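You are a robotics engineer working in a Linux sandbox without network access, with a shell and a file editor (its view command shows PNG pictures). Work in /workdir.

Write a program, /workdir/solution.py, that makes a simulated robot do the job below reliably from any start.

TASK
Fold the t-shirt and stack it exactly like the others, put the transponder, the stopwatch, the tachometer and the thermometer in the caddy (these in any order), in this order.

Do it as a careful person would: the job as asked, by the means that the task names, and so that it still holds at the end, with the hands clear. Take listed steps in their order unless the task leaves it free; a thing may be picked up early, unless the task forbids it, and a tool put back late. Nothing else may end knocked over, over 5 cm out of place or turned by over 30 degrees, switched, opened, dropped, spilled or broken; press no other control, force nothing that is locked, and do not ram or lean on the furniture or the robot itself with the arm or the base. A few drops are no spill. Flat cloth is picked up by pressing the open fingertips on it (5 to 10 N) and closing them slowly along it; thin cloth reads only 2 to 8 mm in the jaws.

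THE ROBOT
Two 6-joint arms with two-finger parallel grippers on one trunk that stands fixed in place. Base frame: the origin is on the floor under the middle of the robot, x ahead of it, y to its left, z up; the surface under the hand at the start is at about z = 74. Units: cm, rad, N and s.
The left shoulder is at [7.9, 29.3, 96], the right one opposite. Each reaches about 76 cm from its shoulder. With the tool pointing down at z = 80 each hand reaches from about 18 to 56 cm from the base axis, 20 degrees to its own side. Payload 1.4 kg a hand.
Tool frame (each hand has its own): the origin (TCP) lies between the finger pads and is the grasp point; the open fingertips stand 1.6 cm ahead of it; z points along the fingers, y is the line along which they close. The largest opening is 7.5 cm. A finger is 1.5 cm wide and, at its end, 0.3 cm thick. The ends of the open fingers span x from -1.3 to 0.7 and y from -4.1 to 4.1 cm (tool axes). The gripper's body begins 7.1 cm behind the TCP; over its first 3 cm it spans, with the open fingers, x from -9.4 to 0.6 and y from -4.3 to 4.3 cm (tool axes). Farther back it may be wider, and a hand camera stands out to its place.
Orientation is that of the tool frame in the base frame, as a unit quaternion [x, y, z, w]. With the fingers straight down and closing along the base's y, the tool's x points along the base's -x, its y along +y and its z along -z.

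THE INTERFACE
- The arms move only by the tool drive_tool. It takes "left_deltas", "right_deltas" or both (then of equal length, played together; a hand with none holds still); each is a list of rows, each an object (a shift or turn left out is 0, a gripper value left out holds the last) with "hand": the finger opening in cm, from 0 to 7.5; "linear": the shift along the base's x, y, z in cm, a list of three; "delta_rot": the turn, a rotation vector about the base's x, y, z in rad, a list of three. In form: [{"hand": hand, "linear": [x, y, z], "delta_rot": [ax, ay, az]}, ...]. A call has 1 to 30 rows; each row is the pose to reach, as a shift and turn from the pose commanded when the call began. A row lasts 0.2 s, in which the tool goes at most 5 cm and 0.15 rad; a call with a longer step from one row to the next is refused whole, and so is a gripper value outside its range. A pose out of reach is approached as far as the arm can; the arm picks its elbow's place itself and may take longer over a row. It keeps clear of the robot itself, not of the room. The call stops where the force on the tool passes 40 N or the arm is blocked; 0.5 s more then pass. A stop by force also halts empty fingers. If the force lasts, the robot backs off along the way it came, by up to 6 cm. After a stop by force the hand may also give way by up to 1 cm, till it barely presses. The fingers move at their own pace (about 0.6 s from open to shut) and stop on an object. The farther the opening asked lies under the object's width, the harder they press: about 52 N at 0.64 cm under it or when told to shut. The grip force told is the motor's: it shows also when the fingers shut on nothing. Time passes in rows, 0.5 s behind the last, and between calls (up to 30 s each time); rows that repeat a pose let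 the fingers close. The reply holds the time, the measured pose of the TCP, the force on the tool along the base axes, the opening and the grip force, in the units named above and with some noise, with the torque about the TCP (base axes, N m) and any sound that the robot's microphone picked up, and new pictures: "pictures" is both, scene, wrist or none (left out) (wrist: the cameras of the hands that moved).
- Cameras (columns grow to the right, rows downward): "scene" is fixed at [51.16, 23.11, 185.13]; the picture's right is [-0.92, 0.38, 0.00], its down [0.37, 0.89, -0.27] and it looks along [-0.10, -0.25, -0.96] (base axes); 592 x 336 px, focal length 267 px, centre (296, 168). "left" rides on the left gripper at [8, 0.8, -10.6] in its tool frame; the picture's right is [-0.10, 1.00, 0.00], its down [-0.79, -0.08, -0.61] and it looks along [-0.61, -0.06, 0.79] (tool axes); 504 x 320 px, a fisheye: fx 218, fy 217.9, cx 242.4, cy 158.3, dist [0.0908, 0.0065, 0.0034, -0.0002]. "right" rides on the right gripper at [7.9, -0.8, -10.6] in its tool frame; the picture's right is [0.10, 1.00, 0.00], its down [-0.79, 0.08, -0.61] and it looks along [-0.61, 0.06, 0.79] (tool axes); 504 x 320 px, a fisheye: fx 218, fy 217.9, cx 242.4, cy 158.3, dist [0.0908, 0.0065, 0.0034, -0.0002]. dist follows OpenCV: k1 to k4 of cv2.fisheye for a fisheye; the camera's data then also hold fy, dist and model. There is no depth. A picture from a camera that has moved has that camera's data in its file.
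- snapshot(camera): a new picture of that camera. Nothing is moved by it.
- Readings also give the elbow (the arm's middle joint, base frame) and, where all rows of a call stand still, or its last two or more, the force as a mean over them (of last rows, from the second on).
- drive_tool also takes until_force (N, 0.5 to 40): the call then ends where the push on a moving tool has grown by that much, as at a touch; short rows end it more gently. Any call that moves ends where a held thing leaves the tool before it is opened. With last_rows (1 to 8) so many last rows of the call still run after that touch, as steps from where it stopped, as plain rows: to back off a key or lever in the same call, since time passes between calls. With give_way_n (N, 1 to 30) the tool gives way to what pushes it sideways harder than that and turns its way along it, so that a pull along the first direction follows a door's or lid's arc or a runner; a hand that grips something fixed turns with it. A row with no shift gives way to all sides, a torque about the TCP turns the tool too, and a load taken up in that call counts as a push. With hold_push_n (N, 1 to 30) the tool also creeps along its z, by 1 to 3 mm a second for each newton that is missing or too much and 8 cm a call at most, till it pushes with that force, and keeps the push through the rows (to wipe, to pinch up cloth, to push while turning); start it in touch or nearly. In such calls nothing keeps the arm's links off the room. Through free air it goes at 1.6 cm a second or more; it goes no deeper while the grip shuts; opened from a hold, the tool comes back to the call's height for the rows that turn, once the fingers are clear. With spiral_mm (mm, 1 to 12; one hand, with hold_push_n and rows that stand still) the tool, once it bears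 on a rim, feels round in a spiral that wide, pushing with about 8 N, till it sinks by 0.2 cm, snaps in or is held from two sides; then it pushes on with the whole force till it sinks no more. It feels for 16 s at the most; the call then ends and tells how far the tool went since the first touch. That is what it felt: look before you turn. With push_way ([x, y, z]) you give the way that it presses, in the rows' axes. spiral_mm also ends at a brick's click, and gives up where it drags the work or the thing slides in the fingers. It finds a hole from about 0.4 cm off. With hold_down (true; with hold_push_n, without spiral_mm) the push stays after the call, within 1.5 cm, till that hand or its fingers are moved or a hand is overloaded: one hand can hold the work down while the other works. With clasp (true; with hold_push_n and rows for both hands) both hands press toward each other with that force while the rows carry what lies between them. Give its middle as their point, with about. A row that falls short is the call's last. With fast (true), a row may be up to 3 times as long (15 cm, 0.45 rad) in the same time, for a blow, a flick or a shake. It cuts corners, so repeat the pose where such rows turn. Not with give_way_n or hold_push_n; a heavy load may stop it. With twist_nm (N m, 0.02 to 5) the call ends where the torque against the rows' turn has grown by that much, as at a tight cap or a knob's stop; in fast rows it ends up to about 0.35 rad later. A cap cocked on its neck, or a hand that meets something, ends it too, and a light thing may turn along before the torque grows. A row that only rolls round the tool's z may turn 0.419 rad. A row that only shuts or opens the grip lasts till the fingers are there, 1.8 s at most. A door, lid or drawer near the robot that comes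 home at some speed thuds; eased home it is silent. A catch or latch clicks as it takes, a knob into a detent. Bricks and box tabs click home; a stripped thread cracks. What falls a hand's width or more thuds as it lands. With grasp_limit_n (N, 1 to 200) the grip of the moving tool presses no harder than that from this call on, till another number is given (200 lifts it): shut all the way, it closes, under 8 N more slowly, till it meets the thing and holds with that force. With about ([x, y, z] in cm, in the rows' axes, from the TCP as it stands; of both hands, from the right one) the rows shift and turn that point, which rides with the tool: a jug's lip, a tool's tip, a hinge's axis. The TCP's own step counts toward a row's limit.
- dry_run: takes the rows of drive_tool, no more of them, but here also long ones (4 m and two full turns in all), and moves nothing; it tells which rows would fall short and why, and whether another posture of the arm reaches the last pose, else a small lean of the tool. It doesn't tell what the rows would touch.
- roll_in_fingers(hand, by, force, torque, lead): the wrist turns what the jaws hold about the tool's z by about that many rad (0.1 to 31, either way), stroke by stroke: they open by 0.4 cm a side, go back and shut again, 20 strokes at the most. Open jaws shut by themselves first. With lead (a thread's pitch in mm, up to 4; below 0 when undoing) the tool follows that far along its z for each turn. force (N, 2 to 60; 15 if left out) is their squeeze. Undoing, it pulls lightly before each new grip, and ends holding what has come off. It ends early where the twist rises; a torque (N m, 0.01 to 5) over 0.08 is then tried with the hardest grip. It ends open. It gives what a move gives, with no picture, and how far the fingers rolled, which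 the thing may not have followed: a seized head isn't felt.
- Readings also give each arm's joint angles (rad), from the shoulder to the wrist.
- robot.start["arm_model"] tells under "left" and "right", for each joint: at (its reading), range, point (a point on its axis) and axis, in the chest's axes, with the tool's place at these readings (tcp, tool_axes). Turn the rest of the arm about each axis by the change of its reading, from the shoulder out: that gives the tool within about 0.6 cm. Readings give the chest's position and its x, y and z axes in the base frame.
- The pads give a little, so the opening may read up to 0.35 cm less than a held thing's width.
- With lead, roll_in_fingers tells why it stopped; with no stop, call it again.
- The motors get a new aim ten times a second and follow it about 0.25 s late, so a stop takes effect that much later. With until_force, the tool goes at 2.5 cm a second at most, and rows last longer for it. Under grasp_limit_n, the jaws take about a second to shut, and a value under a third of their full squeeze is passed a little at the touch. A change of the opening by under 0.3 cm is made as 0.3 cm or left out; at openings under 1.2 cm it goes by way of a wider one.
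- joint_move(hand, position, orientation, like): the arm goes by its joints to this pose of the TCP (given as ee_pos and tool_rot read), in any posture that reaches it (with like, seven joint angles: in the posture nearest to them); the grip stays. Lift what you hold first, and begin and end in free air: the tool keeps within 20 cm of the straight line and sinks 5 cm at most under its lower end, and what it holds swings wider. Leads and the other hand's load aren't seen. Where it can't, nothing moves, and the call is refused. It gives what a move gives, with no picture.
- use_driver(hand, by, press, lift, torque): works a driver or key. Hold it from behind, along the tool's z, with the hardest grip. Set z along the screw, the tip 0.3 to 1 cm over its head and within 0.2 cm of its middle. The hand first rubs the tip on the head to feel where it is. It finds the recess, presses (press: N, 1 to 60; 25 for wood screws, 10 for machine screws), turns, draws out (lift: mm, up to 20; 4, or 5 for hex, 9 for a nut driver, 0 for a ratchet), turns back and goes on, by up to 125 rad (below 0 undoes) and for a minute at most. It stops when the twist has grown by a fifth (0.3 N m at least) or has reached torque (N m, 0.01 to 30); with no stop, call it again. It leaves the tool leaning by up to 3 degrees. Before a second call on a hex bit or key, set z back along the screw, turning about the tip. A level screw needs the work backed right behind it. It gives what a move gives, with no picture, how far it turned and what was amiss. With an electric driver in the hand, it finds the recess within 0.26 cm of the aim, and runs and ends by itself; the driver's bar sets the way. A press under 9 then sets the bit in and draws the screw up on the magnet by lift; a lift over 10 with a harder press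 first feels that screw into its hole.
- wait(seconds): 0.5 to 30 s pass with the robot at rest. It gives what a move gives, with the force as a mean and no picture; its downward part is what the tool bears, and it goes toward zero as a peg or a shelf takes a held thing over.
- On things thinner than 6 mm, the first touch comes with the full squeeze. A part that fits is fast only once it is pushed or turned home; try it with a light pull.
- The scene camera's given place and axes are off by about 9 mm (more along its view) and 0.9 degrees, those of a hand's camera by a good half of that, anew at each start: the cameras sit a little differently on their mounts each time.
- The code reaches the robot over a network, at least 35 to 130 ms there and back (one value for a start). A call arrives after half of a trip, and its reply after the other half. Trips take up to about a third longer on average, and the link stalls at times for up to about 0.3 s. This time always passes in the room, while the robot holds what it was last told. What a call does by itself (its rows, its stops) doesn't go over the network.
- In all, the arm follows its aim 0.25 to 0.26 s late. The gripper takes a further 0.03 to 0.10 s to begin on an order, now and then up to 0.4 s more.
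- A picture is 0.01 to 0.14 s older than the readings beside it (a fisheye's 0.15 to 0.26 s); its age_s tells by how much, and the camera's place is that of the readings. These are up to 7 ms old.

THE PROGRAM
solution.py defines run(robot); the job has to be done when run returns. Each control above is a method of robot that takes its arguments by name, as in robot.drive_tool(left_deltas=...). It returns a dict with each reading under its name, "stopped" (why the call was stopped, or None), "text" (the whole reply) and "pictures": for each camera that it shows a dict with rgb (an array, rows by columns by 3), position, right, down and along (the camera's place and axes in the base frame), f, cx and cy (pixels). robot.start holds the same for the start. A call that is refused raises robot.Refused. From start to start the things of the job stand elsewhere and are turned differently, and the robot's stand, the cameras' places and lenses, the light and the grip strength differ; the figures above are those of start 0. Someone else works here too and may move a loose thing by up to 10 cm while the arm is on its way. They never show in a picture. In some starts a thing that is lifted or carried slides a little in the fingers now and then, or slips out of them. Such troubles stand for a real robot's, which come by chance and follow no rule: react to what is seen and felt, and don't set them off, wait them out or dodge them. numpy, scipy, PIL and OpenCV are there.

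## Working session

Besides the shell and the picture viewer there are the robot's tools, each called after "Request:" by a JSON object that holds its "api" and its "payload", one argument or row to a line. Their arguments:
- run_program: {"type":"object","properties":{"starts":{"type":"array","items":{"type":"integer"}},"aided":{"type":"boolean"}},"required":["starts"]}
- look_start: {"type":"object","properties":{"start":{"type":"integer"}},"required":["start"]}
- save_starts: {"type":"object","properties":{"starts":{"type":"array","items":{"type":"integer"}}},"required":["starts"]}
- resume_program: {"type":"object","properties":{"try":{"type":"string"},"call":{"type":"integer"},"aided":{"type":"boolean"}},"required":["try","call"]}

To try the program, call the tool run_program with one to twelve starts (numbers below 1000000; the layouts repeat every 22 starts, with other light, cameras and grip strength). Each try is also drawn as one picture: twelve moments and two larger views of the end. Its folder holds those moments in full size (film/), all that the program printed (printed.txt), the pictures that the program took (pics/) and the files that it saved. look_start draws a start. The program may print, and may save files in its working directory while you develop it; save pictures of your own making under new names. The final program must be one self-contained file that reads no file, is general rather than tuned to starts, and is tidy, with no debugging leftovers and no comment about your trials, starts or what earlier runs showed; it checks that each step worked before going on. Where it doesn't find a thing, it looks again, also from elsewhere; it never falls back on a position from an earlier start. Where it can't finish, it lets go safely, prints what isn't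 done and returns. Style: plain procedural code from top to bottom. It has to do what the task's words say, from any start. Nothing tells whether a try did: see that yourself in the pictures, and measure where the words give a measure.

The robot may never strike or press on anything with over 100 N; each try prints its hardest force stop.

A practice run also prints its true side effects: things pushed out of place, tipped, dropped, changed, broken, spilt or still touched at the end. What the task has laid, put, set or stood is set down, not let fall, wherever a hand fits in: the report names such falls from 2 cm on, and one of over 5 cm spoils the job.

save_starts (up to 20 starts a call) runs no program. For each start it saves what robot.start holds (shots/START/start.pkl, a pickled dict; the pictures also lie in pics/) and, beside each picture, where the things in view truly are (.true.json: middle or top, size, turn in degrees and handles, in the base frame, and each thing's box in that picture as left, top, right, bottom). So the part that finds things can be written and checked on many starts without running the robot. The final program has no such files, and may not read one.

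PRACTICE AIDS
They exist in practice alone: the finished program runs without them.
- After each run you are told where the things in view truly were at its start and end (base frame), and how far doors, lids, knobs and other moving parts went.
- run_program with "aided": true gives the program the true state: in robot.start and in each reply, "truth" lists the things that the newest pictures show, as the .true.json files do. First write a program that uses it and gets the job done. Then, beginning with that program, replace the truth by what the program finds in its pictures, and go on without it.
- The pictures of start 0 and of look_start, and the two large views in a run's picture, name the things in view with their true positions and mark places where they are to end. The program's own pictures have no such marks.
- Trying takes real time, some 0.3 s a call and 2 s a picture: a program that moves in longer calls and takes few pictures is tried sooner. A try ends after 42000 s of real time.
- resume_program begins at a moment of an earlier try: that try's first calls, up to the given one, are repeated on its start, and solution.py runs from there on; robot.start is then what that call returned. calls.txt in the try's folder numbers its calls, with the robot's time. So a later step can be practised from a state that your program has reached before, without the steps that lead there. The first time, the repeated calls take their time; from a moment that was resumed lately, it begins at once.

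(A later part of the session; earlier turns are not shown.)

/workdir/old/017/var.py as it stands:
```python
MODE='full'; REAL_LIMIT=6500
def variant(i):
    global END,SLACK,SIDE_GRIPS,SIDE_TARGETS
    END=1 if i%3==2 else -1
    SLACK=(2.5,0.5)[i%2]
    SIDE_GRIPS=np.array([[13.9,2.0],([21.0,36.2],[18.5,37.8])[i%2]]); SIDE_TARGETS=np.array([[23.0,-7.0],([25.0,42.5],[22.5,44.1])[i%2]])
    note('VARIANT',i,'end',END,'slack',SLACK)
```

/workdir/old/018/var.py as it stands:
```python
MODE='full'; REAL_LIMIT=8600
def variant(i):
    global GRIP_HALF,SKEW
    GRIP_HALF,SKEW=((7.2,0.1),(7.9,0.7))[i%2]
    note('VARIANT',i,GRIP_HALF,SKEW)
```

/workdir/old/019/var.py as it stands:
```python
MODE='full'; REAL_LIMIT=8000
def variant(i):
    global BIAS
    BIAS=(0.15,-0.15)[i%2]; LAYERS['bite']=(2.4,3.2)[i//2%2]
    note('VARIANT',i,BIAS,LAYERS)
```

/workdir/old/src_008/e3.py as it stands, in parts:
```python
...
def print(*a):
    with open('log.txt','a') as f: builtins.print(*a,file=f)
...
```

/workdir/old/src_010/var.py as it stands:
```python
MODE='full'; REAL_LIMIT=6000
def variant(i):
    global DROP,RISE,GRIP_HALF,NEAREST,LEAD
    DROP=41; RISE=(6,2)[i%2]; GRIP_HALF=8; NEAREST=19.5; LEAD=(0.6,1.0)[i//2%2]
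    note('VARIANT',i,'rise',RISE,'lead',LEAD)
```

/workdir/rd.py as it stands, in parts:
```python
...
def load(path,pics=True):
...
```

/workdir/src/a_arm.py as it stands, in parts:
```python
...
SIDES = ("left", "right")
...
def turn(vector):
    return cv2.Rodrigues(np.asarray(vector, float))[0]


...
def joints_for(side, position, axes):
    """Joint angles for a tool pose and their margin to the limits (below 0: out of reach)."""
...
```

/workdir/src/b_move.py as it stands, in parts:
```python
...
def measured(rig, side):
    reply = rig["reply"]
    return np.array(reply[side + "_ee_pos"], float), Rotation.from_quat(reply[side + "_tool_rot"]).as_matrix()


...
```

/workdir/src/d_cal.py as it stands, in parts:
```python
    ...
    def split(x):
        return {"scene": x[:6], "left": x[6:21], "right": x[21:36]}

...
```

```bash
cd /workdir && cat > q6.py <<'E'
from view6 import *
np.set_printoptions(precision=2)
for a in sys.argv[2:]:
    st,*b=a.split(':'); L=load(f'runs/{sys.argv[1]}_start{st}',False); rig=[r for r in L if 'rig' in r][0]['rig']; aim={s:measured(dict(reply=L[0]),s) for s in SIDES}; E={s:[] for s in SIDES}
    lo,hi=map(int,b[0].split('-')) if b else (0,0)
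    for r in L[1:]:
        if 'rig' in r: aim=dict(r['rig']['aim'])
        if 'left_ee_pos' not in r: continue
        for s in SIDES:
            m=measured(dict(reply=r),s); d=r['args'].get(s+'_deltas')
            if d:
                k=int(re.search(r'row (\d+)',r['text'])[1])-1 if r['stopped'] else -1
                aim[s]=(aim[s][0]+d[k]['linear'],turn(d[k]['delta_rot'])@aim[s][1])
            e=joints_for(s,*m)[0]-joints_for(s,*aim[s])[0]
            if lo<=r['n']<=hi: print(r['n'],r['t'],r['who'][-22:],s[0],len(d or []),joints_for(s,*aim[s])[0],e,m[0]-aim[s][0],r['stopped'] and 'STOP')
            if d and r['stopped']: aim[s]=m
            elif m[0][2]>90: E[s].append(e)
    print(st,'fix',rig['fixes']['left'][:6],rig['fixes']['right'][:6],'err sd',np.std(E['left'],0)*100,np.std(E['right'],0)*100)
E
python q6.py 019 21 22 23 24 25 26 27 28:143-149 29 30 31 32
```

```text
21 fix [ 0.    0.02 -0.06 -0.09  0.03 -0.02] [-0.01 -0.03  0.01 -0.06 -0.02  0.06] err sd [ 6.23 10.78 25.8  25.36  3.5   5.63] [ 1.09  6.58  6.3   7.19  6.58 12.18]
22 fix [-0.01  0.01 -0.   -0.02  0.01  0.01] [-0.01  0.   -0.   -0.01  0.03  0.01] err sd [0.39 0.98 1.45 0.66 0.47 0.58] [0.33 0.75 1.01 0.85 0.42 0.51]
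23 fix [ 0.01 -0.01 -0.    0.01  0.03  0.04] [-0.    0.01 -0.01  0.03 -0.01  0.04] err sd [0.44 0.69 0.8  0.7  0.83 0.6 ] [0.31 0.56 0.84 0.75 0.5  0.34]
24 fix [-0.01  0.01  0.01 -0.01  0.05  0.  ] [ 0.02  0.01 -0.01  0.03 -0.04 -0.  ] err sd [0.51 0.68 1.   0.97 0.46 0.56] [0.51 0.75 1.06 0.63 0.36 0.6 ]
25 fix [ 0.01  0.01  0.01  0.   -0.07 -0.03] [ 0.01  0.01 -0.02  0.06 -0.01  0.01] err sd [0.63 1.26 2.44 1.4  0.46 0.66] [0.38 0.88 1.5  1.13 0.33 0.46]
26 fix [ 0.02 -0.01  0.    0.03 -0.03 -0.03] [ 0.01 -0.   -0.01  0.01 -0.03  0.01] err sd [0.71 1.36 2.27 1.7  0.67 0.82] [0.54 1.02 1.22 0.6  0.49 0.78]
27 fix [ 0.01  0.01 -0.01 -0.01 -0.03  0.01] [ 0.01 -0.   -0.01 -0.04 -0.01  0.  ] err sd [0.47 0.63 0.91 0.66 0.51 0.55] [0.37 0.54 0.98 0.66 0.35 0.6 ]
143 308.3 look_at_shirt/withdraw l 9 [ 0.54 -0.12  1.82  1.44 -0.    0.54] [-0.    0.01  0.04 -0.03 -0.   -0.01] [-0.05 -0.19 -1.22] STOP
143 308.3 look_at_shirt/withdraw r 9 [-0.43 -0.18  1.87  1.45  0.   -0.43] [-0.    0.01  0.   -0.01  0.01  0.01] [ 0.24 -0.03 -0.31] STOP
144 309.1 look_at_shirt/withdraw l 1 [ 0.54 -0.12  1.82  1.44  0.    0.54] [-0.    0.01 -0.01 -0.01 -0.   -0.01] [0.33 0.09 0.06] None
144 309.1 look_at_shirt/withdraw r 1 [-0.43 -0.18  1.87  1.45 -0.   -0.43] [ 0.    0.01  0.   -0.    0.    0.01] [ 0.01  0.08 -0.17] None
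146 315.1 d_sides/lay_anew/pinch l 21 [-0.02  1.37  0.54  1.18 -0.19 -1.86] [ 0.    0.12 -0.22  0.14  0.01  0.  ] [-1.69  0.33 -2.23] STOP
146 315.1 d_sides/lay_anew/pinch r 21 [ 0.37  1.36  0.52  1.2   0.01 -1.27] [ 0.   -0.05  0.08 -0.04  0.   -0.01] [-0.09  0.05  0.49] STOP
147 316.5 d_sides/lay_anew/pinch l 1 [-0.02  1.37  0.54  1.18 -0.19 -1.86] [ 0.   -0.05 -0.08 -0.02  0.01  0.  ] [3.05 0.07 4.87] STOP
147 316.5 d_sides/lay_anew/pinch r 1 [ 0.37  1.36  0.52  1.2   0.01 -1.27] [-0.   -0.01 -0.    0.    0.   -0.  ] [0.14 0.1  0.54] STOP
148 318.1 d_sides/lay_anew/pinch l 4 [-0.02  1.37  0.54  1.18 -0.19 -1.86] [ 0.    0.03 -0.04  0.01 -0.01 -0.  ] [ 0.12 -0.14 -0.53] None
148 318.1 d_sides/lay_anew/pinch r 4 [ 0.37  1.36  0.52  1.2   0.01 -1.27] [-0.   -0.01 -0.    0.   -0.01 -0.01] [ 0.16 -0.1   0.34] None
149 320.4 d_sides/lay_anew/pinch l 5 [-0.04  1.24  0.81  1.09 -0.18 -1.87] [ 0.01 -0.05  0.   -0.12 -0.05 -0.01] [ 3.61 -0.4   3.31] STOP
149 320.4 d_sides/lay_anew/pinch r 5 [ 0.39  1.33  0.67  1.2   0.03 -1.31] [-0.01 -0.04 -0.03 -0.03 -0.03 -0.01] [ 2.48 -0.08  2.57] STOP
28 fix [ 0.    0.03 -0.05 -0.1   0.01  0.03] [-0.02  0.   -0.   -0.03  0.01  0.05] err sd [0.83 1.38 2.39 1.78 0.78 1.22] [0.44 0.53 0.89 0.52 0.68 0.57]
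29 fix [ 0.01 -0.    0.01  0.   -0.01 -0.04] [-0.    0.   -0.01  0.04  0.04 -0.01] err sd [0.57 1.34 3.05 1.69 0.43 0.59] [0.43 0.71 1.22 0.51 0.41 0.56]
30 fix [-0.01  0.01 -0.01 -0.08  0.01  0.03] [-0.    0.02 -0.01  0.03  0.01  0.01] err sd [0.57 1.32 2.83 1.53 0.67 0.77] [0.4  0.49 1.02 0.65 0.27 0.44]
31 fix [ 0.02 -0.    0.01  0.   -0.03 -0.03] [-0.01 -0.   -0.    0.    0.04 -0.03] err sd [0.56 0.68 0.89 0.88 0.46 0.73] [0.31 0.69 0.95 0.57 0.25 0.42]
32 fix [-0.    0.02 -0.    0.04 -0.01  0.03] [-0.02  0.01 -0.01  0.01  0.04  0.01] err sd [0.28 0.82 1.19 1.18 0.54 0.6 ] [0.32 0.5  0.78 0.57 0.39 0.34]
```

```bash
cd /workdir; ls; wc -l src/*.py; cat build.sh; cat src/var.py
```

```text
build.sh
cal1.py
cal2.py
cal3.py
cal4.py
cal5.py
cal6.py
ds.py
ds2.py
e1.py
e2.py
ev.py
exp_dry.py
fake.py
fitballs.py
fitballs2.py
g2.py
gapchk.py
lay.py
lg.sh
mont.py
mt.py
n1.py
n10.py
n11.py
n12.py
n13.py
n14.py
n15.py
n2.py
n3.py
n4.py
n5.py
n6.py
n7.py
n8.py
n9.py
old
ortho.py
pics
pinchstat.py
q1.py
q2.py
q3.py
q4.py
q5.py
q6.py
r1.py
rd.py
replay.py
res.py
rod.py
runs
sheet.py
shots
si.py
solution.py
src
st.py
start0
sub.py
summ.py
sv.py
sv2.py
t10.py
t4.py
t5.py
t6.py
t7.py
t8.py
t9.py
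tpl.py
v
view1.py
view2.py
view3.py
view4.py
view5.py
view6.py
view7.py
view8.py
view9.py
z1.py
z10.py
z11.py
z12.py
z13.py
z2.py
z3.py
z4.py
z5.py
z6.py
z7.py
z8.py
z9.py
  158 src/a_arm.py
  245 src/b_move.py
  105 src/c_cam.py
  116 src/d_cal.py
   60 src/dbg.py
  124 src/e_shape.py
  142 src/f_room.py
  123 src/g_pinch.py
  248 src/h_spread.py
  133 src/i_fold.py
  216 src/k_items.py
   12 src/var.py
   23 src/z_run.py
 1705 total
cd /workdir; cat src/[a-k]_*.py src/dbg.py src/var.py src/z_run.py > solution.py; python3 -c "import ast;ast.parse(open('solution.py').read())"
MODE='full'; REAL_LIMIT=8000
BIAS=-0.15
def variant(i): pass
def experiment(robot):
    import base64; DBG['t0']=time.time()
    rig=pickle.loads(base64.b64decode(RIG)); rig.update(robot=robot); note_rig(rig); rig['reply']=robot.wait(seconds=0.5)
    global read_strip
    plain=read_strip; read_strip=lambda *a:(plain(*a)[0],True)
    if MODE=='stack':
        mask,white=look_at_shirt(rig,1.2); strip=mask,read_strip(rig,mask,white)[0]
    else: strip=fold_sides(rig)
    if MODE!='fold' and stack_strip(rig,*strip): final_look(rig,lies_neatly(rig))
```

```bash
cd /workdir; cat src/i_fold.py; cat src/z_run.py
```

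```text
# ---------------------------------------------------------------- folding and stacking the shirt

BANDS = np.arange(5, 42, 6)
CREASE = 23.0
PILE_EDGES = np.array([12.2, 10.75])


def edges_of(mask, frame):
    """Where the cloth ends to the near and to the far side of the frame's middle line, from the hem to the shoulders."""
    u, v = seen_from(frame, outline_of(mask)).T
    return np.array([[side * np.max(side * u[np.abs(v - band) < 2], initial=0) for band in BANDS] for side in (-1, 1)])


def read_strip(rig, mask, white):
    """The frame of the shirt with its sides folded under, and whether it lies straight, whole and of the right width."""
    local, misfit = fit_stretch(mask, NECK, 8, rig["place"])
    slope, foot = np.polyfit(BANDS, edges_of(mask, rig["place"]).mean(0), 1)
    frame = np.append(placed(rig["place"], [foot, 0]), rig["place"][2] - np.arctan(slope))
    off = seen_from(frame, placed(local, NECK)) - NECK
    frame[:2] = placed(frame, [0, off[1]])
    (u, v), halves = seen_from(frame, outline_of(mask)).T, np.abs(edges_of(mask, frame))
    note("STRIP", halves[0], halves[1], "neck", round(misfit, 2), off, "v", np.percentile(v, [0, 8, 100]), "umax", round(np.abs(u).max(), 1), "white", area_of(white), "axis", round(foot, 1), round(slope, 3))
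    return frame, (misfit < 0.26 and abs(off[0]) < 2.3 and np.abs(u).max() < 13 and halves.min() > 7 and np.percentile(v, 8) < 3.5
                   and 9.2 < halves[:, 3:].mean() < 12 and area_of(white) > 25)


def fold_sides(rig):
    """Spreads the shirt, and lays it face up with its sides folded under. Gives the mask and the frame of that strip."""
    done, folded = [("open", False)], False
    for _ in range(24):
        mask, white = look_at_shirt(rig, 1.2 if folded else 0.5)
        frame, score = read_strip(rig, mask, white) if folded else match_shirt(mask)
        if folded and score:
            return mask, frame
        area, face_up = area_of(mask), area_of(white & (np.linalg.norm(PLAN - placed(frame, PRINT_MIDDLE), axis=2) < 9)) > 8
        note_match(frame, score, mask, white, face_up)
        lay = None
        if folded or area > 1280 or area > 1080 and score > 0.5 or area > 650 and fit_stretch(mask, NECK, 12)[1] < NECK_SEEN:
            lay = choose_lay(rig, lays_by_shape(rig, mask, frame, face_up, done))
        if not lay and area > 650 and done[-1][0] != "guess":
            lay = choose_lay(rig, lays_by_corners(rig, mask))
        done.append((lay["name"], lay["over"]) if lay else done[0])
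        folded = lay and lay_anew(rig, lay) and lay["name"] == "fold"
        if not lay and (holder := pick_up_corner(rig, mask)):
            open_up(rig, holder)
    raise GivenUp("the shirt could not be spread and folded")


def pinch_middle(rig, mask, frame):
    """Pinches up a ridge across the strip at both its edges; the right hand goes first and leans aside for the left."""
    spots = {s: (at_height(placed(frame, [edge + SIGN[s] * LAYERS["bite"], CREASE]), TOUCH_LEVEL), frame[2] + np.pi / 2)
             for s, edge in zip(SIDES, edges_of(mask, frame)[:, 3])}
    poses = {s: arranged(rig, {s: (spots[s][0], tool_axes(frame[2], 0.45 * (s == "left")))}, even=7, square=2)[0][s]
             for s in SIDES}
    aside = arranged(dict(rig, aim=poses), {"right": (spots["right"][0] + 2 * UP, poses["right"][1])}, caution=0.5)[0]
    plan = {s: poses[s][1] for s in SIDES}
    return (pinch(rig, {"right": spots["right"]}, plan, LAYERS) and peek(rig)
            and drive(rig, stage({"right": aimed(rig, "right", aside["right"])}))
            and pinch(rig, {"left": spots["left"]}, plan, LAYERS))


def stack_strip(rig, mask, frame):
    """Lifts the strip at its middle, so that it hangs in two, and trails it onto the pile, collar up. True if it did."""
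    def both(middle, z, share):
        return {s: (at_height(placed([*middle, frame[2] + share * twist], [across[s], 0]), z),
                    tool_axes(frame[2] + share * twist, 0.1 + 0.25 * SIGN[s])) for s in SIDES}

    pile = np.array(rig["boxes"]["pile"])
    twist = wrapped(pile[2] + 0.03 - np.pi / 2 - frame[2])
    if pinch_middle(rig, mask, frame):
        across = {s: seen_from(frame, true_tip(rig, s))[0] - 0.3 * SIGN[s] for s in SIDES}
        above, beside = placed(frame, [0, CREASE]), placed(pile, [10, 14])
        carry = [both(above, TABLE + 10, 0.05), both(above, TABLE + 27, 0.15), both(above, PILE_TOP + 28, 0.35),
                 both((above + beside) / 2, PILE_TOP + 30, 0.65), both(beside, PILE_TOP + 30, 0.95)]
        lay = [both(np.maximum(placed(pile, [x, 0]), [NEAREST_X, -np.inf]), PILE_TOP + height, 1)
               for x, height in ((12, 28), (13, 24), (6.5, 20.5), (-2.8, 10), (-7.6, 5.5), (-9.4, 2.8))]
        if glide(rig, carry + lay[:1], (2.5, 3.5, 3, 3.5, 3.5, 2.5)) and peek(rig) and glide(rig, lay[1:], (1.5, 2, 2.5, 2, 1.2)):
            note("LANDED", {s: true_tip(rig, s) - lay[-1][s][0] for s in SIDES}, across, peek(rig))
            let_go(rig, {s: 4.5 * SIGN[s] * level(pile[2] + np.pi / 2) for s in SIDES}, 2.4)
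            return True
    put_down(rig)
    return False


def lies_neatly(rig):
    """Whether nothing juts out beyond the pile, and the top shirt shows its print where the others do."""
    pile, pictures, juts = np.array(rig["boxes"]["pile"]), [], []
    for side in (1, -1):
        above = within_reach("right", at_height(placed(pile, [-2.5, 0.8 + side * PILE_EDGES[1]]), PILE_TOP + 16),
                             tool_axes(pile[2], -0.25))
        withdraw(rig, {"left": parked(rig, "left"), "right": above}, {"right": 7.5})
        pictures.append(take_picture(rig, "right"))
    for picture, way in zip(pictures + [take_picture(rig, "scene")], np.array([[0, 1], [0, -1], [1, 0]])):
        cloth = colour_mask(plan_view(picture, PILE_TOP), "cloth") & covered(placed(pile, CORNERS * (PILE_EDGES + 7)))
        for patch in patches(morph(cloth, cv2.MORPH_OPEN, 2))[:1]:
            juts.append((seen_from(pile, outline_of(patch)) @ way).max() - PILE_EDGES @ np.abs(way))
    prints = [find_mark(picture, "print", pile) for picture in pictures]
    note("JUTS", np.array(juts))
    if any(outline is None for outline in prints):
        return False
    eyes = [picture["position"] for picture in pictures]
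    lines = [mark_place("print", outline) - eye for outline, eye in zip(prints, eyes)]
    middle = eyes[0] + np.linalg.lstsq(np.column_stack([lines[0], -lines[1]]), eyes[1] - eyes[0])[0][0] * lines[0]
    off = seen_from(pile, middle) + [4.3, 0]
    note("PRINT", off, round(middle[2] - PILE_TOP, 1))
    return max(juts, default=9) < 2 and abs(off[0]) < 3 and abs(off[1]) < 2 and middle[2] > PILE_TOP + 1


def take_off_pile(rig):
    """The right hand lifts the shirt off the pile again, and it is opened on the table. True if it got hold of it."""
    pile = np.array(rig["boxes"]["pile"])
    for place in ([6, -4], [0, 0], [0, 6], [-3, -6], [7, 5]):
        spots = {"right": (at_height(placed(pile, place), PILE_TOP + 0.6), pile[2] + np.pi / 2)}
        if pinch(rig, spots, plan_pinch(rig, spots, SHEET)[0], SHEET):
            drive(rig, stage({"right": pose_at("right", at_height(placed(pile, [6, 3]), PILE_TOP + 44))}, step=4))
            open_up(rig, "right")
            return True
    return False


def fold_shirt(rig):
    """Folds and stacks the shirt, and begins anew where that has not come out neatly."""
    rig["place"] = best_place(rig)
    note("PLACE", rig["place"].round(2).tolist(), round(awkwardness(rig, rig["place"]), 1))
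    for attempts_left in range(4, -1, -1):
        if stack_strip(rig, *fold_sides(rig)):
            neat = lies_neatly(rig)
            final_look(rig, neat)
            if neat:
                return
            if attempts_left and not take_off_pile(rig):
                break
    raise GivenUp("the shirt is not neatly folded on the pile")

# ---------------------------------------------------------------- the job


def run(robot):
    robot = spy(robot)
    if MODE != "full": return experiment(robot)
    rig = {"robot": robot, "reply": robot.start, "boxes": {"plate": ROBOT_PLATE, "bound": (0, 300, 0, 1, 1, 0)},
           "shut on cloth": set(), "failed grips": [],
           "fixes": {"scene": np.zeros(6), "left": np.zeros(15), "right": np.zeros(15)}}
    rig["aim"] = {s: measured(rig, s) for s in SIDES}
    note_rig(rig)
    try:
        survey(rig)
    except GivenUp as reason:
        print("Nothing is done:", reason)
        return
    for step in (make_room, fold_shirt, fill_caddy):
        try:
            step(rig)
        except GivenUp as reason:
            print("Not done:", reason)
    overview(rig)
```

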